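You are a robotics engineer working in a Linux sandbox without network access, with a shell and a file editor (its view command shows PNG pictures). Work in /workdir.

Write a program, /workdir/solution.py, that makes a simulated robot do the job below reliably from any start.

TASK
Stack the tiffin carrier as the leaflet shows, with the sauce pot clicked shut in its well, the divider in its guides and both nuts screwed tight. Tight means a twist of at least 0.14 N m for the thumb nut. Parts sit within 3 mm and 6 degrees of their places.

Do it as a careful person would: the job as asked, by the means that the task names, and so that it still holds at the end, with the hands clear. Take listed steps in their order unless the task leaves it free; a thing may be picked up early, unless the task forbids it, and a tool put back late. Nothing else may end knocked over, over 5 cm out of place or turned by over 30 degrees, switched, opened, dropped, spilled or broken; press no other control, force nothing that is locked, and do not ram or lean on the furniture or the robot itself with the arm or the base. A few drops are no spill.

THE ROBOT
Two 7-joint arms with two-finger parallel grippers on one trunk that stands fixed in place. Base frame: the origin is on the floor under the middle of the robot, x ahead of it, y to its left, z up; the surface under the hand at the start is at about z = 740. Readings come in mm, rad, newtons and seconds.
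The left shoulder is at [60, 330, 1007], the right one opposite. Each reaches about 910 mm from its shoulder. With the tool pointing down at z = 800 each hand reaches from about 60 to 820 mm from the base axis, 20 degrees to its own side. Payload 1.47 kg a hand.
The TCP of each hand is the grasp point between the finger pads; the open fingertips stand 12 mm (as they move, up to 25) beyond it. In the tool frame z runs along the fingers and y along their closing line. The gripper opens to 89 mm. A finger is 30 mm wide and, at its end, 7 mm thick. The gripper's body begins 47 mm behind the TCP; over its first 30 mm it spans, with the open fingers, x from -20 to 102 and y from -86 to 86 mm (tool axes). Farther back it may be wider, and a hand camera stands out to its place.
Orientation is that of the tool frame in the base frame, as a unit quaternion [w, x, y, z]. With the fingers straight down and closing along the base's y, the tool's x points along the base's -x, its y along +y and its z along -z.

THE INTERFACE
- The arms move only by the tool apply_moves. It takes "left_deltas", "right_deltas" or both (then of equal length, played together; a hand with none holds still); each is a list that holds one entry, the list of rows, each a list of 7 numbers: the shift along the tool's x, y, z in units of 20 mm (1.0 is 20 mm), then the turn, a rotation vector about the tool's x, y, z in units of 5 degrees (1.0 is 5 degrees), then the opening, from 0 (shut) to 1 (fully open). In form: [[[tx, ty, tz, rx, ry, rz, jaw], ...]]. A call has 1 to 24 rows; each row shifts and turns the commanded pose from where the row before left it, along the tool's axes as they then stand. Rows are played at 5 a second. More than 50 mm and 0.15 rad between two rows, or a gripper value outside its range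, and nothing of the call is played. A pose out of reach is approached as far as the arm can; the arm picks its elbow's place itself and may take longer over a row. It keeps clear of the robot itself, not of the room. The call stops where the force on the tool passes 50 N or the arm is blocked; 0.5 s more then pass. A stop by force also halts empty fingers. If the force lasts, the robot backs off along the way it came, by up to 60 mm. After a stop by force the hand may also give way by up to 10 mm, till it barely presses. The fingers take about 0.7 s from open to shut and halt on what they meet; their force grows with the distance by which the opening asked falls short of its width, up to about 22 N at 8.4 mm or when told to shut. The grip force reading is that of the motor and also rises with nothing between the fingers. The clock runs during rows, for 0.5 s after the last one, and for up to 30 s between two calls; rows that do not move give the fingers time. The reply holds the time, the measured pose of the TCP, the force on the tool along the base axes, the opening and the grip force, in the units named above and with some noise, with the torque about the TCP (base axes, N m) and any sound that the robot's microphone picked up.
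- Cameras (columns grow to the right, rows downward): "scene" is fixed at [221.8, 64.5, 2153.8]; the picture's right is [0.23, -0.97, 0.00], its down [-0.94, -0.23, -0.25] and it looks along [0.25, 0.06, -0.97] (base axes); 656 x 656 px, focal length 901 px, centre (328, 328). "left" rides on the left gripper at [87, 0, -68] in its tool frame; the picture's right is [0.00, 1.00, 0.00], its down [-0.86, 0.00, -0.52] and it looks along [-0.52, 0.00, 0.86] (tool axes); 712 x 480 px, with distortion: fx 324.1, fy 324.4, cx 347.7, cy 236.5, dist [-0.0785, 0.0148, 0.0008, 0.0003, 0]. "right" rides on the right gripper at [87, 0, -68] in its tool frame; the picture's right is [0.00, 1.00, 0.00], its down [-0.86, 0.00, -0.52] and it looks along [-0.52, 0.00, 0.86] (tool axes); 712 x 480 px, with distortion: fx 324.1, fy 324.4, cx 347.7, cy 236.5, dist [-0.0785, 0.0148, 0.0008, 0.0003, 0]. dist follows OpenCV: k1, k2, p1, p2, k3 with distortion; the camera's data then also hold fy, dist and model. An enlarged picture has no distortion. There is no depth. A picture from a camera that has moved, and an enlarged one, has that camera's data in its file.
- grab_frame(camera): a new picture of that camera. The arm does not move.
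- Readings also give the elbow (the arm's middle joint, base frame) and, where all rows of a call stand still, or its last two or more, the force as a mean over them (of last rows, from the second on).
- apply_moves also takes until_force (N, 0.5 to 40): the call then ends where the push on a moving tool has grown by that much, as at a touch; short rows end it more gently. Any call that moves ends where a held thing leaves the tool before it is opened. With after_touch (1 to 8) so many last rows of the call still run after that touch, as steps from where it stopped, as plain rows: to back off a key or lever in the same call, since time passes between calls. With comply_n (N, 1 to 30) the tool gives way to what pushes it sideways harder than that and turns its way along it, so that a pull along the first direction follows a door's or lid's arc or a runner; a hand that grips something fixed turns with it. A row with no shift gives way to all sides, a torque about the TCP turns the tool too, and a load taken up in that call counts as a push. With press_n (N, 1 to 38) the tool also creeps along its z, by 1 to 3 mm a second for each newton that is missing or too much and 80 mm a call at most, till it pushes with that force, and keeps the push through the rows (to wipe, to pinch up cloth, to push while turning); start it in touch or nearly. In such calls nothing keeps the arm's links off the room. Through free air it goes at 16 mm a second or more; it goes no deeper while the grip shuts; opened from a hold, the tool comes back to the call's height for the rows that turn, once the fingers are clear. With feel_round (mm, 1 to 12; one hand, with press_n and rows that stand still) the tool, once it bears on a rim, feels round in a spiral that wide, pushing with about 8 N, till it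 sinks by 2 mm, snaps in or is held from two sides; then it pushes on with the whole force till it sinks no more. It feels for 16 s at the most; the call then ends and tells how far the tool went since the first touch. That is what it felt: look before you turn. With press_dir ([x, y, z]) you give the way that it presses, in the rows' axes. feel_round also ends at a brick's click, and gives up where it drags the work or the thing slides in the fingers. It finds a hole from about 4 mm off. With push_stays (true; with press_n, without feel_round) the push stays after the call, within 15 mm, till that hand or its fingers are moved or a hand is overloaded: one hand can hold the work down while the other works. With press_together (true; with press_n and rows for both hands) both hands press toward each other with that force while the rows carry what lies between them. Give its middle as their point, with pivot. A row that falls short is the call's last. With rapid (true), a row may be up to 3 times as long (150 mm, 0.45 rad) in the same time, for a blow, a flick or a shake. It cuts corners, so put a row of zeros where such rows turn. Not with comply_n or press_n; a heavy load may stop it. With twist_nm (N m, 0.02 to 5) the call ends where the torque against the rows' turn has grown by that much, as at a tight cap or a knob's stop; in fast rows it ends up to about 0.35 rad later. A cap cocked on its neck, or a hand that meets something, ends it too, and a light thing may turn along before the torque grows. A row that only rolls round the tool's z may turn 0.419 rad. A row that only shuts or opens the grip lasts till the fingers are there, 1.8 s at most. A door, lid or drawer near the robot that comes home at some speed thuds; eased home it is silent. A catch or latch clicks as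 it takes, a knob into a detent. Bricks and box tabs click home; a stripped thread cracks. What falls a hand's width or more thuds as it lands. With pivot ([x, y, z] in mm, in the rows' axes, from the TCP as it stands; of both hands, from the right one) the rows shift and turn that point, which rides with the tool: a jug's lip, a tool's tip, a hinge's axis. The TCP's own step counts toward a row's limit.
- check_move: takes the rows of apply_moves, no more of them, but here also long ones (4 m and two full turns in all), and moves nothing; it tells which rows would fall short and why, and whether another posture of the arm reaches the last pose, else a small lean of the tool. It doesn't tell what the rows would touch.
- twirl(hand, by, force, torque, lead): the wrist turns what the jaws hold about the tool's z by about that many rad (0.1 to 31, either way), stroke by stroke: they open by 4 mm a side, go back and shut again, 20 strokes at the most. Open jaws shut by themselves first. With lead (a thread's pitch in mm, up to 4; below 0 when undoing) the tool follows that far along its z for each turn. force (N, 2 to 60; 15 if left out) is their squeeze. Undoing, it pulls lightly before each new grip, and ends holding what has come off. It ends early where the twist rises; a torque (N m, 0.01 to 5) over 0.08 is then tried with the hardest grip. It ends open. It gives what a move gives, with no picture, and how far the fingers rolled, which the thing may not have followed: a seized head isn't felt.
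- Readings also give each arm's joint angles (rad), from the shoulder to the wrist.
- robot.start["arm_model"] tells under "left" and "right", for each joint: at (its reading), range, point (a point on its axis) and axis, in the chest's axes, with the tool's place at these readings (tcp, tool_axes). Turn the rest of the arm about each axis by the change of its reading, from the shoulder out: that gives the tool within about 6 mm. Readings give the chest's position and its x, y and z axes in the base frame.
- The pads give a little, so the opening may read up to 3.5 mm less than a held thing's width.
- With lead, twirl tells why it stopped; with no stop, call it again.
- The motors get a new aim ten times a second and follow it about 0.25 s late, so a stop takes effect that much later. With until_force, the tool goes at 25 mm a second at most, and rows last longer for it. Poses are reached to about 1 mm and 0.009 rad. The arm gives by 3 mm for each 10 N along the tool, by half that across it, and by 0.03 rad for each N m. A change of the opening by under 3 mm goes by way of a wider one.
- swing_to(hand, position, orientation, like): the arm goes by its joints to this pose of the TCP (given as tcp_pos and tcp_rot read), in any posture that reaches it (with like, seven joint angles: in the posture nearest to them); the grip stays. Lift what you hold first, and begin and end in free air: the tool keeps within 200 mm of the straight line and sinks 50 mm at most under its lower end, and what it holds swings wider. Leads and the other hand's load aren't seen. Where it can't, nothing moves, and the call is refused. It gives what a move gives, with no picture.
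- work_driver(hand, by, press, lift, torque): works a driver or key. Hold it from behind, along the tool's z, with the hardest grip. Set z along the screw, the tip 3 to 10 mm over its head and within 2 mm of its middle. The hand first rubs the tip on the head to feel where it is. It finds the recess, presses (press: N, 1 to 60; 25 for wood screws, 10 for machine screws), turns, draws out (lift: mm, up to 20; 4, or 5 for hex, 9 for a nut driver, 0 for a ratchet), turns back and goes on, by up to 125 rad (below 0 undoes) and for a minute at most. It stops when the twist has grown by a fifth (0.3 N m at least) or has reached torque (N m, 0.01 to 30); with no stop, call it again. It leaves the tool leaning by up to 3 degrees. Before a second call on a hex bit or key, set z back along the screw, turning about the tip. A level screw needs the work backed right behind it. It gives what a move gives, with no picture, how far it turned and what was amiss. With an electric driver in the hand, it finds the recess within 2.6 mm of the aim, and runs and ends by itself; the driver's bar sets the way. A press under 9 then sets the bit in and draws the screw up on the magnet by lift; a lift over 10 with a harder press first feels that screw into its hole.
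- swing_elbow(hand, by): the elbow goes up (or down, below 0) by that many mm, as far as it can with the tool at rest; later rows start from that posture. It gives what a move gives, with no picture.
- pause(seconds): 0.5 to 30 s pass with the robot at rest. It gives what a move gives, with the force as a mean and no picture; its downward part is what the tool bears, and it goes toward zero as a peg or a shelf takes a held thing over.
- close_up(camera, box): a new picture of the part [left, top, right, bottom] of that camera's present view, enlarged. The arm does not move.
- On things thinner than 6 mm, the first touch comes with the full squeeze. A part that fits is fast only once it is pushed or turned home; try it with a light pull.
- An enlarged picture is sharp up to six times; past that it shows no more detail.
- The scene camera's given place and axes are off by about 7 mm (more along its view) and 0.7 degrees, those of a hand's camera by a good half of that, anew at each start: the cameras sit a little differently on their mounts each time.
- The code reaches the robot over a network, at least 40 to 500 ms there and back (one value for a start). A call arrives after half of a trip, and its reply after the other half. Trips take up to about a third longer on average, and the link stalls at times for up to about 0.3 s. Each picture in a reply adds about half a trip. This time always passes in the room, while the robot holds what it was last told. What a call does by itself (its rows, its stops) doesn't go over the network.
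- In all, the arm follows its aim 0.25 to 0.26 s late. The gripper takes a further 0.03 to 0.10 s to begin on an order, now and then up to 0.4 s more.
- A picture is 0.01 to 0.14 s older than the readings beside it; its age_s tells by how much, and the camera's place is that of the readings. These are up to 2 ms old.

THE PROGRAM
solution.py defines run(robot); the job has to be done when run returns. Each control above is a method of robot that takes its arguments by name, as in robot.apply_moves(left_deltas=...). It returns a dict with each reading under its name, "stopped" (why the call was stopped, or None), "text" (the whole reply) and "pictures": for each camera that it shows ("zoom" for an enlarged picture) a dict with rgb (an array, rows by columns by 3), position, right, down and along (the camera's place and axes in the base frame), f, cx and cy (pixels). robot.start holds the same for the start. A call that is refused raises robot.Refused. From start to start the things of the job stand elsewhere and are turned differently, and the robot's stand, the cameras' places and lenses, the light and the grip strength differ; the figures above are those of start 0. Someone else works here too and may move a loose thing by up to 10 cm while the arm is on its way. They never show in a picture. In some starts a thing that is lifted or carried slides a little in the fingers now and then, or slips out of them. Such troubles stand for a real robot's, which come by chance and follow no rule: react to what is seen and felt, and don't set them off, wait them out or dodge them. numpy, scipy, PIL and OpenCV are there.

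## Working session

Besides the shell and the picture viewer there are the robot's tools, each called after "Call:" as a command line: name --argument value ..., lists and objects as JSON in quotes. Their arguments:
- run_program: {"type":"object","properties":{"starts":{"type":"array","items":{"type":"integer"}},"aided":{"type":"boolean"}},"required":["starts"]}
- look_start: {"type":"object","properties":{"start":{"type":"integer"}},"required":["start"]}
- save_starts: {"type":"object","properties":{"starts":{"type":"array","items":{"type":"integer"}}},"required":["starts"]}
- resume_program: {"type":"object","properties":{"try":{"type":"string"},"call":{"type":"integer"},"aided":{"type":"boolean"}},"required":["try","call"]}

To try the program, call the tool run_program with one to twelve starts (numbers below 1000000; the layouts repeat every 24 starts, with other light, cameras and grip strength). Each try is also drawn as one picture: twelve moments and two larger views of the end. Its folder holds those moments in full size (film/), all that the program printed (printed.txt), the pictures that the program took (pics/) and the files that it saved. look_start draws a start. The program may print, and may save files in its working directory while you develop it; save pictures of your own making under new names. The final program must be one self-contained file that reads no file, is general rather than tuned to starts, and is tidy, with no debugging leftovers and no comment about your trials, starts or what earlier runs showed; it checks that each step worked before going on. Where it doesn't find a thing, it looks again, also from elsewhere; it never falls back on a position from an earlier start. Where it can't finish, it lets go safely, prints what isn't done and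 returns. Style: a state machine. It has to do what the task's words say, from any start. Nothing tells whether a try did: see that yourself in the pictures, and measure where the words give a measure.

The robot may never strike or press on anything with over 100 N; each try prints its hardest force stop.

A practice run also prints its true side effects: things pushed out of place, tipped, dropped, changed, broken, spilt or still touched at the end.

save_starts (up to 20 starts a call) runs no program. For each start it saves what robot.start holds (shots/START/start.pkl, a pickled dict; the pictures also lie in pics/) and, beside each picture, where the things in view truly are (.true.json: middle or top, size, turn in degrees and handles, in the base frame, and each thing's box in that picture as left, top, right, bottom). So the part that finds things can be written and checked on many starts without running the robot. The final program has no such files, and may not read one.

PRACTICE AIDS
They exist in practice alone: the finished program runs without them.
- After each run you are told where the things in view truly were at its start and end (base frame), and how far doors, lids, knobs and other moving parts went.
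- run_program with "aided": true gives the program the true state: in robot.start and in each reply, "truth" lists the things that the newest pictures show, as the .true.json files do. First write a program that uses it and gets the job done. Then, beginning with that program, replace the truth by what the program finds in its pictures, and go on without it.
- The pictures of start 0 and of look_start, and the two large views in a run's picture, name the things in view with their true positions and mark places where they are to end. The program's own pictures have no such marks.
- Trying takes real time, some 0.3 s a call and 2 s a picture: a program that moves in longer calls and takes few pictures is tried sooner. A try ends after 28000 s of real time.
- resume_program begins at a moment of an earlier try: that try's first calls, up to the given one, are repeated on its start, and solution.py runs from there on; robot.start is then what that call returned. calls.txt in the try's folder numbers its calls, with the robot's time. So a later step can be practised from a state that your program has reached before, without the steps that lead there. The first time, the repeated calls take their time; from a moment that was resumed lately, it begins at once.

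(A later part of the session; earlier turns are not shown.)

```bash
cd /workdir; cat src/d_room.py src/e_arm.py
```

```text
# ---------------------------------------------------------------------------------------- room

LOOSE_TOP = 48.0
LEAFLET_LEAN = 0.5


def hand_balls(opening):
    """The gripper, its camera and the wrist as balls (x, y, z, radius) in the tool's frame."""
    half, tip = opening / 2, tip_reach(opening)
    knee_y, knee_z = np.interp(opening, (0, 45, 89), (43, 60, 74)), np.interp(opening, (0, 45, 89), (-44, -50, -66))
    balls = [(0, 0, -68, 22), (-42, 0, -95, 23), (92, 0, -76, 19), (74, 0, -90, 8), (60, 0, -100, 8),
             (46, 0, -110, 8), (0, 0, -175, 46), (0, 0, -215, 46), (0, 0, -250, 46)]
    for side in (-1, 1):
        balls += [(x, side * (half + 4), tip - 4, 4.5) for x in (-11, 0, 11)]
        balls += [(x, side * (half + 6), tip - back, 6.5) for x in (-9, 0, 9) for back in (14, 24, 34)]
        balls += [(0, side * (half + 9), tip - 48, 13), (0, side * knee_y, knee_z, 13),
                  (0, side * (half + 9 + knee_y) / 2, (tip - 48 + knee_z) / 2, 12),
                  (0, side * 30, -68, 22), (0, side * 23, -95, 28), (0, side * 14, -130, 37)]
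    return np.array(balls, float)


def load_balls(kind, hold):
    """A held part as balls in the tool's frame."""
    balls = []
    for x, radius, top in kind.bulk:
        size = min(radius, max(top / 2, 6))
        spots = ring(radius - size, top / 2, 12) if radius > size + 2 else np.array([[0, 0, top / 2]])
        balls += [(*centre, size) for centre in moved(hold, spots + X_AXIS * x)]
    return np.array(balls)


class Room:
    """What a hand must keep clear of: the wall, the leaflet, loose things and the carrier."""
    CELL = 4.0

    def __init__(self):
        self.cells = grid_points(WORK_X, WORK_Y, TABLE_Z, self.CELL)
        self.taken = np.zeros(self.cells.shape[:2], bool)
        self.gap_to_loose = self.gap_to_tall = np.full(self.taken.shape, 1e3)
        self.wall_y = WORK_Y[1]
        self.pillars = np.zeros((0, 4))

    def _table(self, view):
        """Which cells the view shows, and which of them as bare table."""
        rgb = ndimage.uniform_filter(view.sample(view.project(self.cells)), (2, 2, 1))
        seen = view.shows(self.cells)
        return seen, seen & (view.likeness(rgb, 'table') > 0.3)

    def _gaps(self, mask):
        return ndimage.distance_transform_edt(~mask) * self.CELL - self.CELL / 2

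    def find_wall(self, view):
        seen, table = self._table(view)
        ys = self.cells[0, :, 1]
        ends = (seen.sum(0) > 15) & (table.sum(0) < 0.15 * seen.sum(0)) & (ys > view.eye[1])
        if ends.any():
            self.wall_y = ys[ends][0]

    def note(self, views, within=None):
        """Take over what these views show of the table, or only the part (middle, radius) of it."""
        seen, table = (np.any(maps, 0) for maps in zip(*map(self._table, views)))
        if within is not None:
            seen &= np.linalg.norm(self.cells[..., :2] - within[0][:2], axis=-1) < within[1]
        self.taken[seen] = ndimage.binary_opening(~table, np.ones((2, 2)))[seen]
        self.gap_to_loose = self._gaps(self.taken)

    def find_leaflet(self, views):
        """Mark the wide patches at the back of the table as tall."""
        table = np.any([self._table(view)[1] for view in views], 0)
        back = ~ndimage.binary_opening(table, np.ones((4, 4))) & (self.cells[..., 0] > 800)
        tall = ndimage.binary_opening(np.pad(back, ((0, 30), (0, 0)), 'edge'), np.ones((30, 36)))[:-30]
        self.gap_to_tall = self._gaps(tall & (self.cells[..., 1] < self.wall_y - 30))

    def is_open_table(self, point):
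        """Whether a loose part could stand here."""
        x, y = point[:2]
        return (self._lookup(self.gap_to_tall, x, y) > 0 and y < self.wall_y
                and all(np.hypot(x - px, y - py) > radius for px, py, radius, _ in self.pillars))

    def clear(self, kind, place, view):
        """Forget the patch that this part covers in the view, so that the fingers may go there."""
        margin = 24.0 if kind is DIVIDER else 9.0
        for x, radius, top in kind.bulk:
            for z in (0, top / 2, top):
                middle = moved(place, [x, 0, z])
                scale = (view.eye[2] - TABLE_Z) / (view.eye[2] - middle[2])
                shadow = view.eye + scale * (middle - view.eye)
                self.taken &= np.linalg.norm(self.cells - shadow, axis=-1) > scale * radius + margin
        self.gap_to_loose = self._gaps(self.taken)

    def set_carrier(self, frame, stacked):
        """Let the frame and the parts on it, given as (kind, pose), stand in the way."""
        self.pillars = np.array([(*moved(place, [x, 0, 0])[:2], radius, place[2, 3] + top)
                                 for kind, place in [(FRAME, frame), *stacked] for x, radius, top in kind.bulk])

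    def _lookup(self, gaps, x, y):
        rows = np.clip(np.rint((x - WORK_X[0]) / self.CELL).astype(int), 0, gaps.shape[0] - 1)
        columns = np.clip(np.rint((y - WORK_Y[0]) / self.CELL).astype(int), 0, gaps.shape[1] - 1)
        return gaps[rows, columns]

    def free_round(self, points):
        """The width of bare table round each point."""
        x, y = points[..., 0], points[..., 1]
        gaps = [self._lookup(self.gap_to_loose, x, y), self.wall_y - y]
        gaps += [np.hypot(x - px, y - py) - radius for px, py, radius, _ in self.pillars]
        return np.minimum.reduce(gaps)

    def clearance(self, tools, balls, loose=True, lowest_pillar=0.0):
        """The least gap between these balls, at each of the tool's poses, and the room."""
        x, y, z = np.concatenate([moved(tool, balls[:, :3]) for tool in tools]).T
        radii = np.tile(balls[:, 3], len(tools))
        gaps = [self.wall_y - y, self._lookup(self.gap_to_tall, x - LEAFLET_LEAN * (z - TABLE_Z), y)]
        if loose:
            gaps.append(np.maximum(self._lookup(self.gap_to_loose, x, y), z - TABLE_Z - LOOSE_TOP))
        for px, py, radius, top in self.pillars[self.pillars[:, 3] > lowest_pillar]:
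            beside, above = np.hypot(x - px, y - py) - radius, z - top
            gaps.append(np.hypot(np.maximum(beside, 0), np.maximum(above, 0)))
        return float((np.minimum.reduce(gaps) - radii).min())


# ---------------------------------------------------------------------------------------- arms

FULL_OPENING = 89.0
RELEASE = 8.0
CRUISE_Z = 1025.0
LONGEST_REACH = 641.0
JOINT_AXES = np.array([Z_AXIS, Y_AXIS] * 3 + [Z_AXIS])
FLANGE_TO_TOOL = np.diag([-1.0, -1.0, 1.0])


def euler_zyz(rotation):
    return np.array([np.arctan2(rotation[1, 2], rotation[0, 2]), np.arccos(np.clip(rotation[2, 2], -1, 1)),
                     np.arctan2(rotation[2, 1], -rotation[2, 0])])


class Linkage:
    """The kinematics of one arm, from the robot's own model of it."""

    def __init__(self, model, chest):
        place, points, axes = np.eye(4), [], []
        for point, axis, angle in zip(np.array(model['point']), unit(np.array(model['axis'])), model['at']):
            points.append(moved(place, point))
            axes.append(place[:3, :3] @ axis)
            place = place @ pose(point - turn(-angle * axis) @ point, turn(-angle * axis))
        self.shoulder = np.array(chest) + points[1]
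        self.upper, self.fore = points[3] - points[1], points[5] - points[3]
        self.hand = moved(place, model['tcp']) - points[5]
        self.signs = np.sign((np.array(axes) * JOINT_AXES).sum(1))
        self.low, self.high = np.array(model['range']).T
        self.outward = np.sign(self.shoulder[1])

    def forward(self, joints):
        """The tool's pose, and the middles of the elbow's and the wrist's housings."""
        turns = list(itertools.accumulate(map(turn, JOINT_AXES * (self.signs * joints)[:, None]), np.matmul))
        elbow = self.shoulder + turns[2] @ self.upper
        wrist = elbow + turns[3] @ self.fore
        housings = [elbow + 100 * self.outward * turns[3][:, 1], wrist + 50 * self.outward * turns[4][:, 1]]
        return pose(wrist + turns[5] @ self.hand, turns[6] @ FLANGE_TO_TOOL), np.array(housings)

    def stretch(self, tool):
        """About how far the wrist is from the shoulder at this pose."""
        along = tool[:3, 2]
        way = tool[:3, 3] - self.hand[2] * along - self.shoulder
        level = unit(way * [1, 1, 0])
        return np.linalg.norm(way + self.hand[0] * unit(level - (level @ along) * along))

    def solve(self, tool, swivel):
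        """The posture that reaches a pose with the elbow swung in from the top by `swivel`, or None."""
        if self.stretch(tool) > LONGEST_REACH + 4:
            return None
        along, upper, fore = tool[:3, 2], np.linalg.norm(self.upper), np.linalg.norm(self.fore)
        way = tool[:3, 3] - self.hand[2] * along - self.shoulder
        forearm = unit(way * [1, 1, 0])
        for _ in range(10):
            wrist = way + self.hand[0] * unit(forearm - (forearm @ along) * along)
            length, ray = min(np.linalg.norm(wrist), upper + fore - 1), unit(wrist)
            up = unit(Z_AXIS - ray[2] * ray)
            bend = np.cos(swivel) * up - np.sin(swivel) * self.outward * np.cross(up, ray)
            share = (upper ** 2 - fore ** 2 + length ** 2) / (2 * length)
            elbow = share * ray + np.sqrt(max(upper ** 2 - share ** 2, 0)) * bend
            hinge = np.cross(bend, ray)
            forearm = turn(-hinge * np.arctan2(self.fore[0], self.fore[2])) @ unit(wrist - elbow)
        spine = turn(-hinge * np.arctan2(self.upper[0], self.upper[2])) @ unit(elbow)
        upper_arm = np.column_stack([np.cross(hinge, spine), hinge, spine])
        bent = np.arctan2(forearm @ upper_arm[:, 0], forearm @ spine) % (2 * np.pi)
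        at_wrist = euler_zyz((upper_arm @ turn(Y_AXIS * bent)).T @ tool[:3, :3] @ FLANGE_TO_TOOL)
        if np.linalg.norm(wrist) > LONGEST_REACH or at_wrist[1] < 0.35 or abs(at_wrist[0]) > 1.8:
            return None
        at_shoulder = euler_zyz(upper_arm)
        # Of the shoulder's two mirror postures always the same is taken, so that swings stay small.
        if np.cos(at_shoulder[0] - np.arctan2(way[1], way[0]) + (self.outward > 0) * np.pi / 2) < 0:
            at_shoulder = wrap(at_shoulder * [1, -1, 1] + [np.pi, 0, np.pi])
        joints = self.signs * np.r_[at_shoulder, bent, at_wrist]
        return joints if (joints > self.low + 0.2).all() and (joints < self.high - 0.2).all() else None


class Camera:
    """A hand's camera: where it sits, how it renders colour, and its pictures."""

    def __init__(self, robot, arm):
        self.robot, self.name, self.arm = robot, arm.side, arm
        self.shot = robot.start['pictures'][arm.side]
        given = pose(self.shot['position'], np.column_stack([self.shot[k] for k in ('right', 'down', 'along')]))
        self.mount = inverse(arm.tool) @ given
        self.neutral, self.calibrated = (0.0, 0.0), False
        self.neutral = neutral_tint(self.view(self.shot))

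    def view(self, shot):
        tool = self.arm.tool
        return View(shot, tool @ self.mount, self.neutral, tool, self.arm.width)

    def aimed(self, target, distance, heading, lean):
        """The tool's pose at which this camera looks at a point from that far."""
        rotation = tool_down(heading, lean, heading)
        return pose(target - rotation @ (self.mount[:3, 3] + distance * self.mount[:3, 2]), rotation)

    def wide(self):
        self.arm.rest()
        return self.view(self.robot.grab_frame(camera=self.name)['pictures'][self.name])

    def close(self, points, margin):
        """An enlarged picture of these points with `margin` mm round them."""
        self.arm.rest()
        whole = self.view(self.shot)
        pixels = whole.project(points)
        spare = margin * whole.focal[0] / np.maximum(whole.depth(points), 30)[:, None]
        low, high = np.maximum((pixels - spare).min(0), 0), np.minimum((pixels + spare).max(0), whole.size)
        size = whole.size * np.clip(((high - low) / whole.size).max(), 1 / 6, 1)
        corner = np.clip((low + high - size) / 2, 0, whole.size - size)
        box = [int(round(value)) for value in (*corner, *(corner + size))]
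        return self.view(self.robot.close_up(camera=self.name, box=box)['pictures']['zoom'])

    def of(self, edges, place, margin=8.0):
        """An enlarged picture of a model's edges."""
        return self.close(edge_points(edges, place, (self.arm.tool @ self.mount)[:3, 3]), margin)


@dataclass
class Readings:
    """The robot's newest readings, shared by both arms, and the number of snaps heard so far."""
    values: dict
    snaps: int = 0


@dataclass
class Load:
    """A part in the fingers: its pose in the tool's frame, that pose as the camera reads it, its width."""
    kind: Kind
    hold: np.ndarray
    seen: np.ndarray
    width: float


class Arm:
    """One arm with its gripper and camera."""

    def __init__(self, robot, side, readings, room):
        self.robot, self.side, self.readings, self.room = robot, side, readings, room
        self.linkage = Linkage(robot.start['arm_model'][side], robot.start['chest position'])
        self.swivels = (30 * DEG, 50 * DEG, 70 * DEG) if side == 'left' else (0.0, -20 * DEG)
        self.opening = FULL_OPENING
        self.load = None
        self.at_rest = True
        self.aim = self.tool
        self.camera = Camera(robot, self)

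    def reading(self, name):
        return np.array(self.readings.values[f'{self.side}_{name}'], float)

    @property
    def tool(self):
        return pose(self.reading('tcp_pos'), Rotation.from_quat(np.roll(self.reading('tcp_rot'), -1)).as_matrix())

    @property
    def width(self):
        return float(self.reading('width'))

    @property
    def holds_load(self):
        return self.load is not None and self.width > 0.6 * self.load.width

    @property
    def balls(self):
        hand = hand_balls(max(self.width, self.opening))
        return hand if self.load is None else np.vstack([hand, load_balls(self.load.kind, self.load.hold)])

    def call(self, control, **arguments):
        """Use one of the robot's controls, keep its readings, and return why it stopped, if it did."""
        try:
            reply = getattr(self.robot, control)(**arguments)
        except self.robot.Refused as refusal:
            raise Trouble(f'the {self.side} arm refused a move: {refusal}') from None
        self.readings.values, self.at_rest = reply, control == 'pause'
        self.readings.snaps += any(line.startswith('heard') and ('snap' in line or 'click' in line)
                                   for line in reply['text'].splitlines())
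        if not self.at_rest:
            self.aim = self.tool
        return reply['stopped']

    def rest(self):
        if not self.at_rest:
            self.call('pause', seconds=0.5)

    def force(self, seconds=0.6):
        """The mean force on the tool at rest, along the base's axes."""
        self.call('pause', seconds=seconds)
        return self.reading('mean force')

    def play(self, path, **options):
        """Move through these poses, one row each; return why the move stopped, if it did.

        Rows start from the commanded pose, which the measured one scatters round; `aim` keeps track of it.
        """
        rows = []
        for before, after in zip([self.aim, *path], path):
            step = inverse(before) @ after
            row = [*(step[:3, 3] / 20), *(rotvec_of(step) / (5 * DEG)), self.opening / FULL_OPENING]
            rows.append([float(value) for value in row])
        for first in range(0, len(rows), 24):
            stop = self.call('apply_moves', **{f'{self.side}_deltas': [rows[first:first + 24]]}, **options)
            if stop:
                return stop
        if 'comply_n' not in options and 'press_n' not in options:
            self.keep_aim(path[-1])
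        return None

    def keep_aim(self, commanded):
        miss = np.linalg.norm(commanded[:3, 3] - self.tool[:3, 3])
        if miss < 8:
            self.aim = between(commanded, self.tool, 0.15 / max(miss, 1))

    def line(self, goal, step, start=None):
        start = self.aim if start is None else start
        count = max(np.linalg.norm(goal[:3, 3] - start[:3, 3]) / step,
                    np.linalg.norm(rotvec_of(inverse(start) @ goal)) / min(0.12, 0.01 * step), 1)
        count = int(np.ceil(count))
        return [between(start, goal, (k + 1) / count) for k in range(count)]

    def glide(self, *goals, step=25.0):
        """Move along straight lines through free air."""
        path = []
        for goal in goals:
            path += self.line(goal, step, path[-1] if path else None)
        stop = self.play(path)
        if stop:
            raise Trouble(f'the {self.side} hand was stopped: {stop}')

    def grip(self, opening):
        self.opening = float(np.clip(opening, 0, FULL_OPENING))
        self.play([self.aim] * 2)

    def wall_gap(self, joints):
        return self.room.wall_y - 45 - self.linkage.forward(joints)[1][:, 1].max()

    def posture(self, tool):
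        """Joint angles for a pose that keep the arm off the wall, or None."""
        for swivel in self.swivels:
            joints = self.linkage.solve(tool, swivel)
            if joints is not None and self.wall_gap(joints) > 22:
                return joints
        return None

    def column(self, tool):
        """Poses from this one up to cruising height, drawn in as far as the arm's reach demands."""
        poses = [tool]
        limit = max(self.linkage.stretch(tool), LONGEST_REACH - 12)
        while poses[-1][2, 3] < CRUISE_Z - 1:
            higher = raised(poses[-1], min(25.0, CRUISE_Z - poses[-1][2, 3]))
            while self.linkage.stretch(higher) > limit + 2:
                higher = shifted(higher, 2 * unit((self.linkage.shoulder - higher[:3, 3]) * [1, 1, 0]))
            poses.append(higher)
        return poses

    def rise(self):
        poses = self.column(self.tool)[1:]
        if poses:
            self.glide(*poses, step=30)

    def _swing_is_safe(self, start, end):
        postures = [start + share * (end - start) for share in np.linspace(0, 1, 25)]
        tools = [self.linkage.forward(q)[0] for q in postures]
        ends = [min(self.room.clearance([tool], self.balls) for tool in (tools[0], tools[-1])),
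                min(self.wall_gap(q) for q in (start, end))]
        places = np.array([tool[:3, 3] for tool in tools])
        strays = np.linalg.norm(places - np.linspace(places[0], places[-1], len(places)), axis=1)
        return (self.room.clearance(tools, self.balls) > min(25, ends[0] - 3) and strays.max() < 120
                and min(map(self.wall_gap, postures)) > min(15, ends[1] - 3)
                and places[:, 2].min() > min(places[0, 2], places[-1, 2]) - 35)

    def _route(self, start, end, depth=0):
        """Postures to swing through from one to another, each swing checked against the room."""
        if self._swing_is_safe(start, end):
            return [end]
        if start[1] * end[1] < 0 and abs(start[0] - end[0]) > 1.5 and depth == 0:
            # The shoulder changes between its mirror postures while the upper arm stands upright.
            total, roll = end[0] + end[2], (start[6] + end[6]) / 2
            vias = [np.array([first, 0, total - first, 1.8, 0, np.pi - 1.8, roll]) for first in (start[0], end[0])]
            if all(map(self._swing_is_safe, [start, *vias], [*vias, end])):
                return [*vias, end]
        halfway = self.linkage.forward((start + end) / 2)[0]
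        first, last = (self.linkage.forward(q)[0][:3, 3] for q in (start, end))
        middle = (first + last) / 2
        middle[2] = max(middle[2], CRUISE_Z)
        for share in (0.0, 0.5, 1.0) if depth < 3 else ():
            via = self.posture(pose(middle + share * ([480, 0.5 * self.linkage.shoulder[1], 1060] - middle),
                                    halfway[:3, :3]))
            before = None if via is None else self._route(start, via, depth + 1)
            after = None if before is None else self._route(via, end, depth + 1)
            if after is not None:
                return before + after
        return None

    def swing(self, goal):
        """Go to a pose through free air by the joints."""
        end = self.posture(goal)
        route = None if end is None else self._route(self.reading('joint angles'), end)
        if route is None:
            raise Trouble(f'the {self.side} arm has no clear way to {np.round(goal[:3, 3])}')
        for joints in route:
            tool = goal if joints is end else self.linkage.forward(joints)[0]
            stop = self.call('swing_to', hand=self.side, position=tool[:3, 3].tolist(), like=joints.tolist(),
                             orientation=np.roll(Rotation.from_matrix(tool[:3, :3]).as_quat(), 1).tolist())
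            if stop:
                raise Trouble(f'the {self.side} arm was stopped: {stop}')
        self.keep_aim(goal)

    def travel(self, goal):
        """Rise, swing over and come down to a pose."""
        self.rise()
        column = self.column(goal)
        self.swing(column[-1])
        if len(column) > 1:
            self.glide(*column[-2::-1], step=30)

    def bearing(self, point):
        way = point - self.linkage.shoulder
        return np.arctan2(way[1], way[0])

    def can_be_at(self, tool, gap=15.0):
        """Whether the arm reaches this pose from above with room to spare round the hand."""
        column = self.column(tool) if self.posture(tool) is not None else None
        return (column is not None and self.posture(column[-1]) is not None
                and self.room.clearance(column, self.balls) > gap)

    def viewpoint(self, target, distance, aslant=False):
        """A pose from which the camera looks at a point, aslant or as nearly from above as may be.

        With a load in the fingers it looks past that load.
        """
        shifts = [(0, 0, 0)]
        if self.load is not None:
            shifts = [(-50, side * 170, 0) for side in (-1, 1) if side * self.load.hold[1, 3] > -20]
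        leans = (10, 53, 0, 64) if aslant else (31, 20, 42, 10, 53, 0, 64)
        for lean, swerve, shift in itertools.product(leans, (0, 40, -40, 80, -80, 120, -120), shifts):
            tool = self.camera.aimed(target, distance, self.bearing(target) + swerve * DEG, lean * DEG) @ pose(shift)
            if self.can_be_at(tool, 25):
                return tool
        raise Trouble(f'the {self.side} hand cannot look at {np.round(target)}')

    def calibrate_camera(self, tin):
        """Correct the camera's mount from pictures of a tin taken from all round."""
        views, camera = [], self.camera
        middle = tin[:3, 3] + Z_AXIS * TIN_HEIGHT
        self.rise()
        for number, swerve in enumerate(np.linspace(-140, 140, 8) * DEG):
            leans = (0, 15, 30) if number % 2 else (35, 20, 5)
            distances = (200, 250, 300) if number % 4 < 2 else (320, 260, 200)
            tools = (camera.aimed(middle, distance, self.bearing(middle) + swerve, lean * DEG)
                     for lean in leans for distance in distances)
            tool = next((tool for tool in tools if self.can_be_at(tool, 30)), None)
            if tool is not None:
                self.swing(tool)
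                views.append(camera.of(tin_edges, tin, 22))
        if len(views) < 4 or calibrate(views, tin) < 0.8:
            raise Trouble(f'the {self.side} camera could not be calibrated')
        camera.mount, camera.calibrated = inverse(views[0].tool) @ views[0].camera, True

    def park(self):
        outward = self.linkage.outward
        place = [330, 260, 1060] if outward > 0 else [270, -480, 1060]
        self.travel(pose(place, tool_down(self.bearing(np.array(place)) - outward * 100 * DEG)))

    def lower(self, goal, step, force, **options):
        """Move toward a pose till something is touched; returns whether it was."""
        start = self.aim
        stop = self.play(self.line(goal, step), until_force=force, **options)
        if stop and not options:
            way = goal[:3, 3] - start[:3, 3]
            self.keep_aim(between(start, goal, (self.tool[:3, 3] - start[:3, 3]) @ way / (way @ way)))
        self.expect_load()
        return bool(stop)

    def rub(self, radius, force):
        """Circle round the present pose under a light push, so that a caught part finds its way in."""
        middle = self.aim
        circles = np.vstack([ring(radius / 2, 0, 6), ring(radius, 0, 8), ring(radius, 0, 8), np.zeros((2, 3))])
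        self.play([shifted(middle, offset) for offset in circles], press_n=force)
        self.expect_load()

    def twirl(self, angle):
        """Turn a nut down (or up, below 0) along its thread; returns why that ended early, if it did."""
        stop = self.call('twirl', hand=self.side, by=angle, force=15, torque=NUT_TORQUE,
                         lead=float(np.sign(angle)) * THREAD_PITCH)
        self.opening = self.width
        return stop

    def expect_load(self):
        if self.load is not None and not self.holds_load:
            raise Trouble(f'the {self.load.kind.name} has left the fingers')

    def past_load(self, view):
        """The view with what the hand's load covers counted as hidden."""
        if self.load is not None:
            view.hide(moved(view.tool @ self.load.hold, self.load.kind.outline))
        return view
```

```bash
cd /workdir; cat src/f_plan.py
```

```text
# ------------------------------------------------------------------------------------ planning

RIGHT_ARM_LIMIT = 80.0


@dataclass
class Pick:
    """A way to take a part: by which arm, with which grip, and where the tool sits on the part.

    `tip` is how the closing fingers tip the part, and `relayed` whether it has to be set down
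    nearer and taken anew before it can go onto the carrier.
    """
    arm: Arm
    grip: Grip
    on_part: np.ndarray
    tip: np.ndarray
    relayed: bool = False

    @property
    def opening(self):
        return min(self.grip.width + 2 * self.grip.margin, FULL_OPENING)

    def hover(self, place, back=55.0):
        tool = place @ self.on_part @ pose((0, 0, -back))
        while self.arm.linkage.stretch(tool) > LONGEST_REACH - 6 and back > 0:
            tool = shifted(tool, 3 * unit((self.arm.linkage.shoulder - tool[:3, 3]) * [1, 1, 0]))
            back -= 3
        return tool

    def room_at(self, place):
        """The least gap round the open hand on its way down to the part; -inf if it is out of reach."""
        tool = place @ self.on_part
        if self.arm.posture(tool) is None:
            return -np.inf
        column = self.arm.column(self.hover(place))
        if self.arm.posture(column[0]) is None or self.arm.posture(column[-1]) is None:
            return -np.inf
        way = [between(tool, column[0], share) for share in (0, 0.25, 0.5, 0.75)] + column
        return self.arm.room.clearance(way, hand_balls(self.opening))


def ease(arm, tool):
    """How comfortable a pose is for the arm: away from full stretch and from its wrist's stop."""
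    joints = arm.posture(tool)
    if joints is None:
        return -np.inf
    return -max(0, arm.linkage.stretch(tool) - 600) / 8 - 3 * max(0, abs(joints[6]) - 2.2) - 0.3 * abs(joints[6])


def best_pick(arm, place, grips, lean=0.0, skew=0.0, spare=5.0, failed=()):
    """The roomiest and easiest pick that leans by `lean` along the pads and `skew` across them, or None.

    It leaves `spare` mm round the hand and of the arm's reach, and is unlike the tool poses that `failed`.
    """
    rated = []
    for grip, roll in itertools.product(grips, {skew, -skew}):
        tip = pose((0, 0, 6)) @ pose(rotation=turn(X_AXIS * roll)) @ pose((0, 0, -6))
        for pick in (Pick(arm, grip, tip @ on_part, tip) for on_part in grip.tools(lean)):
            tool, gap = place @ pick.on_part, pick.room_at(place)
            if (gap > spare and arm.linkage.stretch(tool) < LONGEST_REACH - spare
                    and not any(alike(tool, other, 10, 20 * DEG) for other in failed)):
                rated.append((ease(arm, tool) + min(gap, 15), pick))
    return max(rated, key=lambda entry: entry[0])[1] if rated else None


def picks(left, right, kind, place, failed):
    """The ways to take a part, the plainest first.

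    The divider does not stand by itself, so the left hand leans as far as it must to take it.
    """
    if kind is DIVIDER:
        tries = [(left, kind.grips, lean, skew, False) for skew in (0, 2, 4, 6, 9, 12, 16) for lean in (0, 10, 20, 30)]
    else:
        tries = [(left, kind.grips[:1], 0, 0, False)]
        arms = (left, right) if place[1, 3] < RIGHT_ARM_LIMIT else (left,)
        tries += [(arm, kind.grips, lean, 0, True) for lean in range(0, 55, 10) for arm in arms]
    for spare, (arm, grips, lean, skew, relayed) in itertools.product((4.0, 0.0), tries):
        pick = best_pick(arm, place, grips, lean * DEG, skew * DEG, spare, failed)
        if pick is not None:
            pick.relayed = relayed
            yield pick


def free_place(pick, assembler, kind, place):
    """A spot near `place` where this pick can set the part down and the assembling arm can take it."""
    points = grid_points((380, 720), (-160, 420 if pick.arm is assembler else RIGHT_ARM_LIMIT), TABLE_Z, 20).reshape(-1, 3)
    width = assembler.room.free_round(points) - min(kind.radius, 60)
    span = np.linalg.norm((points - assembler.linkage.shoulder)[:, :2], axis=1)
    merit = np.minimum(width, 45) - np.linalg.norm(points - place[:3, 3], axis=1) / 10
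    merit[(width < 10) | (span > 660)] = -np.inf
    for index in np.argsort(-merit)[:min(60, np.isfinite(merit).sum())]:
        for swerve in (0, 25, -25, 50, -50, 90, -90):
            target = level_pose(points[index], yaw_of(place) + swerve * DEG)
            if (assembler.room.free_round(moved(target, kind.outline)).min() > 10 and pick.room_at(target) > 6
                    and best_pick(assembler, target, kind.grips[:1])):
                return target
    return None


def seats(step, base):
    """All poses at which a step's part sits right on the thing at `base`."""
    middle = moved(level_pose(base[:3, 3], yaw_of(base)), [step.x, 0, 0])
    turns = np.arange(24) * 15 * DEG if step.kind.round else (0, np.pi)
    return [level_pose([*middle[:2], TABLE_Z + step.z], yaw_of(base) + step.yaw + extra) for extra in turns]


def over_posts(seat, load):
    """The tool's pose that holds its load straight over a seat, clear of the posts."""
    return raised(seat, TABLE_Z + POST_TOP + 14 - seat[2, 3]) @ inverse(load.hold)


def best_seat(arm, step, base):
    """The seat that leaves the hand most room beside the posts."""
    rated = []
    for seat in seats(step, base):
        tool, top = seat @ inverse(arm.load.hold), over_posts(seat, arm.load)
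        comfort = min(ease(arm, tool), ease(arm, top))
        if comfort > -np.inf:
            way = [between(tool, top, share) for share in np.linspace(0, 1, 12)]
            gap = np.inf if step.kind is NUT else arm.room.clearance(
                way, hand_balls(arm.load.width + RELEASE), loose=False, lowest_pillar=TABLE_Z + POST_TOP - 1)
            if gap > 1:
                rated.append((comfort + min(gap, 15), seat))
    if not rated:
        raise Trouble(f'the hand cannot bring the {step.kind.name} to its seat')
    return max(rated, key=lambda entry: entry[0])[1]


def lookout(arm, top, edges, base):
    """The pose near `top` from which most of the model at `base` shows past the hand's load."""
    rated = []
    for back, aside in itertools.product((0, 45, 90), (0, -60, 60, -120, 120)):
        tool = shifted(top, -back * unit(top[:3, 0] * [1, 1, 0]) + aside * top[:3, 1] * [1, 1, 0])
        view = arm.past_load(View(arm.camera.shot, tool @ arm.camera.mount, tool=tool, opening=arm.width))
        share = view.shows(edge_points(edges, base, view.eye), 12).mean()
        rated.append((share - np.hypot(back, aside) / 1500, tool))
    for _, tool in sorted(rated, key=lambda entry: -entry[0]):
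        if arm.can_be_at(tool, 8):
            return tool
    raise Trouble('the hand finds no place to look at the carrier from')


def likeliest(points):
    """One point for each cluster of sightings, the most often seen first."""
    clusters = []
    for point in points:
        near = [cluster for cluster in clusters if np.linalg.norm(cluster[0] - point) < 30]
        if near:
            near[0].append(point)
        else:
            clusters.append([point])
    return [np.mean(cluster, 0) for cluster in sorted(clusters, key=len, reverse=True)]
```

```bash
cd /workdir; cat src/g_job.py
```

```text
# ------------------------------------------------------------------------------- state machine

STATIONS = [np.array([x, y, TABLE_Z])
            for x, y in ((620, 330), (520, 60), (700, -85), (740, 180), (400, 330), (400, -60))]
TRIES_PER_STEP = 9


class State(Enum):
    SURVEY = auto()
    CALIBRATE = auto()
    FIND_CARRIER = auto()
    FIND_PART = auto()
    PICK = auto()
    SET_DOWN = auto()
    ALIGN = auto()
    ENTER = auto()
    SEAT = auto()
    SCREW = auto()
    CHECK = auto()
    RETAKE = auto()
    RECOVER = auto()
    GIVE_UP = auto()
    FINISH = auto()
    DONE = auto()


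class Job:
    """The state machine. Each state is a method that returns the next state."""

    def __init__(self, robot):
        self.room = Room()
        self.readings = Readings(robot.start)
        self.left, self.right = (Arm(robot, side, self.readings, self.room) for side in ('left', 'right'))
        self.arm = self.left
        self.sighted = {}
        self.stacked = []
        self.failed_picks = []
        self.frame = self.place = self.pick = self.spot = self.mouth = self.seat = self.released = None
        self.troubles = 0
        self.state = State.SURVEY

    @property
    def step(self):
        return STEPS[len(self.stacked)]

    def run(self):
        while self.state is not State.DONE:
            try:
                self.state = getattr(self, 'state_' + self.state.name.lower())()
            except Trouble as trouble:
                print(f'{self.state.name}: {trouble}')
                self.state = self.after(trouble)
        for step in STEPS[len(self.stacked):]:
            print(f'Not done: the {step.kind.name}')

    def after(self, trouble):
        """The state to go on with when the present one has run into trouble."""
        self.troubles += 1
        if self.state is State.PICK:
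            self.failed_picks.append(self.place @ self.pick.on_part)
        if self.state in (State.GIVE_UP, State.FINISH):
            return State(self.state.value + 1)
        return State.GIVE_UP if self.troubles >= TRIES_PER_STEP else trouble.remedy or State.RECOVER

    def step_done(self, place):
        self.stacked.append((self.step.kind, place))
        self.set_frame(self.frame)
        self.troubles, self.failed_picks = 0, []

    def use(self, arm):
        if arm is not self.arm:
            self.arm.park()
            self.arm = arm

    # ---- looking

    def look_down(self, point, distance=380, aslant=False):
        arm = self.arm
        arm.rise()
        if arm.load is None and arm.opening < FULL_OPENING:
            arm.grip(FULL_OPENING)
        arm.travel(arm.viewpoint(point, distance, aslant))
        view = arm.past_load(arm.camera.wide())
        self.room.note([view], (point, 0.6 * distance))
        return view

    def measure(self, kind, guess, slack, edges=None):
        """The exact pose of a part that stands level near `guess`, or None if it isn't there."""
        camera, edges = self.arm.camera, edges or kind.edges
        view = self.arm.past_load(camera.of(edges, guess, slack + 4))
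        place, agreement = fit([view], edges, guess, on_table(kind, slack))
        if not camera.calibrated:
            fine = freedom(np.eye(3), (5, 5, 5), (0.02, 0.02, 0.02))
            agreement = fit([view], edges, place, freedom(np.eye(3), (2, 2, 6)), fine)[1]
        return place if agreement > 0.55 else None

    def sight(self, view, kind):
        if kind is FRAME and self.stacked:
            return spot_carrier(view, self.top_tin[2, 3])
        return [place for place in spot(view, kind) if kind is FRAME or self.room.is_open_table(place[:3, 3])]

    def locate(self, kind, edges=None):
        """Look where a part was last seen, then all over the table; return its pose and the view.

        The tins differ by their outsides, so these are looked at aslant.
        """
        aslant = kind in TINS
        for point in [*self.sighted[kind], *STATIONS]:
            view = self.look_down(point, aslant=aslant)
            for rough in sorted(self.sight(view, kind), key=lambda place: np.linalg.norm(place[:3, 3] - point)):
                if np.linalg.norm(rough[:3, 3] - point) > 40:
                    point, view = rough[:3, 3], self.look_down(rough[:3, 3], aslant=aslant)
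                if aslant and tin_colour(view, rough) is not kind:
                    continue
                place = self.measure(kind, rough, 10, edges)
                if place is not None:
                    self.note_sighting(kind, place[:3, 3])
                    return place, view
        raise Trouble(f'the {kind.name} is nowhere to be seen')

    def forget_sighting(self, kind, point):
        self.sighted[kind] = [other for other in self.sighted[kind] if np.linalg.norm(other - point) > 30]

    def note_sighting(self, kind, point):
        self.forget_sighting(kind, point)
        self.sighted[kind].insert(0, point)

    # ---- the carrier

    def place_of(self, kind):
        return next(place for other, place in self.stacked if other is kind)

    @property
    def top_tin(self):
        return [place for kind, place in self.stacked if kind in TINS][-1]

    def set_frame(self, frame):
        """Take over a new pose of the frame; what is stacked on it has moved along."""
        if self.stacked:
            frame = level_pose(frame[:3, 3], yaw_of(self.frame) + wrap(yaw_of(frame) - yaw_of(self.frame), np.pi))
            self.stacked = [(kind, frame @ inverse(self.frame) @ place) for kind, place in self.stacked]
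        self.frame = frame
        self.sighted[FRAME] = [frame[:3, 3]]
        self.room.set_carrier(frame, self.stacked)

    def posts(self, eye):
        """The edges of the posts that bear no nut, where they stand out of the stack."""
        tops = [place[2, 3] - TABLE_Z + (BAR_TOP if kind is HANDLE else TIN_HEIGHT + 4)
                for kind, place in self.stacked if kind in (*TINS, HANDLE)]
        bare = [step.x for step in STEPS[len(self.stacked):] if step.kind is NUT]
        return post_edges(eye, max([28, *tops]) + 2, bare)

    def carrier_edges(self, eye):
        if not self.stacked:
            return frame_edges(eye)
        if any(kind is HANDLE for kind, _ in self.stacked):
            size = (42, 81, 12, HANDLE_Z + BAR_TOP)
        else:
            size = (61, 80, 11, self.top_tin[2, 3] - TABLE_Z + EAR_TOP)
        return self.posts(eye) + [edge for side in (-1, 1) for edge in lug(side, *size, holed=False)]

    def guide(self):
        """The model and the pose of the thing that leads this step's part to its seat."""
        step = self.step
        if step.guide is not FRAME:
            return step.guide.edges, self.place_of(step.guide)
        if step.kind is NUT:
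            return (lambda eye: post_edges(eye, NUT_Z + 2, [step.x])), self.frame
        return self.posts, self.frame

    # ---- the part in the fingers

    def read_hold(self, view, kind, guess, slack):
        """The part's pose in the tool's frame as the picture has it, and how well the edges agree."""
        loose = freedom(view.tool, (slack, 0, slack), (0, 0.02 * slack, 0))
        fine = freedom(view.tool, (2, 0.3, 2), (0.01, 0.04, 0.01))
        place, agreement = fit([view], kind.edges, view.tool @ guess, loose, fine, view.tool[:3, 3])
        return inverse(view.tool) @ place, agreement

    def take_hold(self, kind, place):
        """Measure how the fingers hold a part while it still stands on the table."""
        view = self.arm.camera.of(kind.edges, place, 8)
        place, agreement = fit([view], kind.edges, place, on_table(kind, 4))
        if agreement < 0.45:
            raise Trouble(f'the {kind.name} does not sit in the fingers as planned')
        hold = inverse(view.tool) @ place
        self.arm.load = Load(kind, hold, self.read_hold(view, kind, hold, 1)[0], self.arm.width)

    def check_hold(self):
        """Look whether the part has slid in the fingers, and take that over."""
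        arm, load = self.arm, self.arm.load
        view = arm.camera.of(load.kind.edges, arm.tool @ load.seen, 10)
        arm.expect_load()
        seen, agreement = self.read_hold(view, load.kind, load.seen, 3)
        if agreement < 0.8:
            seen, agreement = max((seen, agreement), self.read_hold(view, load.kind, load.seen, 12),
                                  key=lambda reading: reading[1])
        if agreement < 0.4:
            raise Trouble(f'the {load.kind.name} does not show in the fingers')
        slide = moved(seen, load.kind.outline) - moved(load.seen, load.kind.outline)
        if np.linalg.norm(slide, axis=1).max() > 1.0:
            load.hold, load.seen = seen @ inverse(load.seen) @ load.hold, seen

    def let_go(self, spare):
        arm = self.arm
        arm.grip(arm.load.width + spare)
        self.released, arm.load = arm.load, None
        arm.glide(arm.aim @ pose((0, 0, -45)), step=12)

    def set_down(self, spot):
        arm, kind = self.arm, self.arm.load.kind
        arm.travel(self.over(spot, 60))
        self.check_hold()
        if arm.lower(self.over(spot, 6), 5, 5):
            raise Trouble(f'something stands where the {kind.name} is to be set down')
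        arm.lower(self.over(spot, -4), 1, 2)
        self.note_sighting(kind, spot[:3, 3])
        self.let_go(2 * self.pick.grip.margin)

    def withdraw(self):
        """Take the hand up and away: with its load if it still has one, else open."""
        arm = self.arm
        arm.rest()
        if not arm.holds_load:
            arm.load = None
            arm.grip(max(arm.opening, arm.width + RELEASE))
        elif arm.tool[2, 3] < CRUISE_Z - 40:
            arm.lower(raised(arm.tool, min(CRUISE_Z - 40 - arm.tool[2, 3], 150)), 5, 10, comply_n=2)
        arm.rise()

    def over(self, place, height):
        """The tool's pose that holds its load so high over a place."""
        return raised(place, height) @ inverse(self.arm.load.hold)

    @property
    def height(self):
        """How far the part in the fingers is over its seat."""
        return (self.arm.tool @ self.arm.load.hold)[2, 3] - self.seat[2, 3]

    def find_nut(self, height):
        """The pose of the nut between the open fingers, expected so high over its seat."""
        guess = level_pose([*self.arm.tool[:2, 3], self.seat[2, 3] + height])
        view = self.arm.camera.of(nut_edges, guess, 12)
        nut, agreement = fit([view], nut_edges, guess, freedom(np.eye(3), (2, 2, 5)))
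        if agreement < 0.6:
            raise Trouble('the nut is no longer on its post')
        return nut

    # ---- states

    def state_survey(self):
        self.room.find_wall(self.left.camera.view(self.left.camera.shot))
        self.right.park()
        self.left.park()
        views = [self.look_down(point, 400) for point in STATIONS[:3]]
        self.room.find_leaflet(views)
        self.room.note(views)
        for kind in {FRAME, *(step.kind for step in STEPS)}:
            roughs = [(view, rough) for view in views for rough in self.sight(view, kind)]
            if kind in TINS:
                roughs = [(view, rough) for view, rough in roughs if tin_colour(view, rough)] or roughs
            self.sighted[kind] = likeliest([rough[:3, 3] for _, rough in roughs])
        self.set_frame(self.locate(FRAME)[0])
        return State.CALIBRATE

    def state_calibrate(self):
        for arm, kind in ((self.left, GREEN_TIN), (self.right, PINK_TIN)):
            if not arm.camera.calibrated:
                self.use(self.left)
                tin = self.locate(kind)[0]
                self.use(arm)
                arm.calibrate_camera(tin)
        return State.FIND_CARRIER

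    def state_find_carrier(self):
        self.use(self.left)
        self.set_frame(self.locate(FRAME, self.carrier_edges)[0])
        return State.FIND_PART if self.arm.load is None else State.ALIGN

    def state_find_part(self):
        self.use(self.left)
        kind = self.step.kind
        self.place, view = self.locate(kind)
        if view.share(moved(self.frame, ring(50, 0)), 'table') > 0.3:
            raise Trouble('the carrier has been moved')
        self.room.clear(kind, self.place, view)
        for self.pick in picks(self.left, self.right, kind, self.place, self.failed_picks):
            if not self.pick.relayed:
                return State.PICK
            self.spot = free_place(self.pick, self.left, kind, self.place)
            if self.spot is not None:
                self.room.clear(kind, self.place, self.look_down(self.spot[:3, 3]))
                self.spot = free_place(self.pick, self.left, kind, self.place)
            if self.spot is not None:
                return State.PICK
        raise Trouble(f'the {kind.name} is out of reach')

    def state_pick(self):
        arm, pick, kind = self.pick.arm, self.pick, self.step.kind
        self.use(arm)
        arm.grip(pick.opening)
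        arm.travel(pick.hover(self.place))
        place = self.measure(kind, self.place, 4)
        if place is None:
            raise Trouble(f'the {kind.name} is no longer where it was')
        tool = place @ pick.on_part
        arm.glide(tool @ pose((0, 0, -35)), step=15)
        if arm.lower(tool, 5, 6):
            raise Trouble(f'the fingers met something beside the {kind.name}')
        arm.grip(0)
        if not -4 < arm.width - pick.grip.width < 2 + 30 * tilt_of(pick.tip) or arm.width < 1:
            raise Trouble(f'the fingers closed to {arm.width} mm on the {kind.name}')
        self.take_hold(kind, place @ pick.tip)
        self.forget_sighting(kind, place[:3, 3])
        arm.glide(shifted(arm.aim, 25 * (place @ pick.tip)[:3, 2]), step=8)
        return State.SET_DOWN if pick.relayed else State.ALIGN

    def state_set_down(self):
        self.set_down(self.spot)
        return State.FIND_PART

    def state_align(self):
        arm, step = self.arm, self.step
        edges, guide = self.guide()
        seat = best_seat(arm, step, guide)
        arm.travel(lookout(arm, over_posts(seat, arm.load), edges, guide))
        self.check_hold()
        view = arm.past_load(arm.camera.of(edges, guide, 8))
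        freedoms = freedom(np.eye(3), (3, 3, 0)) if step.kind is NUT else on_table(step.guide, 3)
        guide, agreement = fit([view], edges, guide, freedoms)
        if agreement < 0.4:
            raise Trouble(f'the {step.guide.name} is not where it was', State.FIND_CARRIER)
        if step.guide is FRAME:
            self.set_frame(guide)
        self.mouth = min(seats(step, guide), key=lambda other: abs(wrap(yaw_of(other) - yaw_of(seat))))
        self.seat = self.mouth
        if step.nests:
            below, agreement = fit([view], tin_edges, self.place_of(step.nests), on_table(step.nests, 2))
            offset = (below[:3, 3] - self.mouth[:3, 3]) * [1, 1, 0]
            if agreement > 0.5:
                self.seat = shifted(self.mouth, offset / max(1, np.linalg.norm(offset)))
        arm.glide(over_posts(self.mouth, arm.load))
        return State.ENTER

    def state_enter(self):
        """Bring the part into its guide and down to a little over its seat."""
        arm, step = self.arm, self.step
        arm.glide(self.over(self.mouth, min(step.entry + 25, POST_TOP + 14 - step.z)),
                  self.over(self.mouth, step.entry + 8), step=15)
        self.check_hold()
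        if step.entry < 12:
            return State.SEAT
        arm.glide(self.over(self.mouth, step.entry + 4), step=4)
        if arm.lower(self.over(self.mouth, step.entry - 7), 1, 4, comply_n=2):
            arm.rub(2, 2)
        self.check_hold()
        print('entered', self.height - step.entry, 'tilt', tilt_of(arm.tool @ arm.load.hold) / DEG)
        if self.height + step.kind.radius * tilt_of(arm.tool @ arm.load.hold) > step.entry - 2.5:
            raise Trouble(f'the {step.kind.name} does not find its way in')
        lowest = THREAD_RUN - 4 if step.kind is NUT else 8
        for _ in range(3):
            if self.height > lowest + 2:
                arm.lower(self.over(self.mouth, lowest), min(4, step.entry / 12), 6, comply_n=2)
            print('slid', self.height)
            if self.height < 9.5:
                return State.SCREW if step.kind is NUT else State.SEAT
            arm.rub(1.5, 2)
        raise Trouble(f'the {step.kind.name} sticks on its way down')

    def is_seated(self):
        self.check_hold()
        print('height', self.height, 'tilt', tilt_of(self.arm.tool @ self.arm.load.hold) / DEG)
        return self.height < 1.3

    def state_seat(self):
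        """Push the part home, and let go of it only when it is there."""
        arm, step = self.arm, self.step
        snaps = self.readings.snaps
        if step.nests:
            arm.lower(self.over(self.seat, 6), 1, step.push)
        for radius in (1.5, 2.5, None):
            arm.lower(self.over(self.seat, -6 - step.push / 2), 1, step.push)
            if self.readings.snaps > snaps or self.is_seated():
                self.let_go(RELEASE)
                return State.CHECK
            if radius:
                arm.rub(radius, 2)
        raise Trouble(f'the {step.kind.name} does not go down to its seat')

    def state_screw(self):
        """Turn the nut down its thread till it is tight on the handle's bar."""
        arm = self.arm
        self.released, arm.load = arm.load or self.released, None
        for _ in range(4):
            stop = arm.twirl(25.0)
            nut = self.find_nut(THREAD_RUN / 3)
            height = nut[2, 3] - self.seat[2, 3]
            print('nut height', height, stop)
            if stop and 'torque asked' in stop and height < 1.5:
                arm.glide(arm.aim @ pose((0, 0, -45)), step=12)
                self.step_done(nut)
                return State.FIND_CARRIER if len(self.stacked) < len(STEPS) else State.FINISH
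            arm.lower(pose(raised(nut, self.released.hold[2, 3])[:3, 3], arm.aim[:3, :3]), 2, 5)
            if stop and height >= 1.5:
                arm.twirl(-3.0)
        raise Trouble('the nut does not come tight', State.GIVE_UP)

    def state_check(self):
        """Look whether the part sits in its seat now that the fingers are off it."""
        arm, kind = self.arm, self.step.kind
        arm.glide(raised(arm.tool, 25), step=15)
        place = self.measure(kind, self.seat, 3)
        if place is None or np.linalg.norm(place[:3, 3] - self.seat[:3, 3]) > 2.5:
            raise Trouble(f'the {kind.name} does not sit in its seat', State.RETAKE)
        self.step_done(place)
        return State.FIND_PART

    def state_retake(self):
        """Take a part again that has not come to rest in its seat."""
        arm = self.arm
        tool = self.seat @ inverse(self.released.hold)
        arm.glide(raised(tool, 35), step=15)
        arm.lower(tool, 3, 4)
        arm.grip(0)
        arm.load = self.released
        self.check_hold()
        return State.SEAT

    def state_recover(self):
        """Get the hand free, so that the step can begin anew."""
        self.withdraw()
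        load = self.arm.load
        if self.frame is None:
            return State.SURVEY
        if load is None:
            return State.FIND_CARRIER if self.right.camera.calibrated else State.CALIBRATE
        if load.kind is DIVIDER or not self.pick.relayed and self.troubles % 3:
            return State.ALIGN
        self.spot = free_place(self.pick, self.left, load.kind, self.place)
        if self.spot is None:
            raise Trouble(f'there is no free spot to set the {load.kind.name} down')
        return State.SET_DOWN

    def state_give_up(self):
        """Put what the hand holds back where it was taken from."""
        self.withdraw()
        if self.arm.load is not None:
            self.set_down(self.place)
        return State.FINISH

    def state_finish(self):
        arm = self.arm
        if arm.holds_load:
            arm.lower(raised(arm.tool, TABLE_Z - arm.tool[2, 3]), 5, 3)
            self.let_go(RELEASE)
        arm.load = None
        arm.park()
        return State.DONE


def run(robot):
    Job(robot).run()
```

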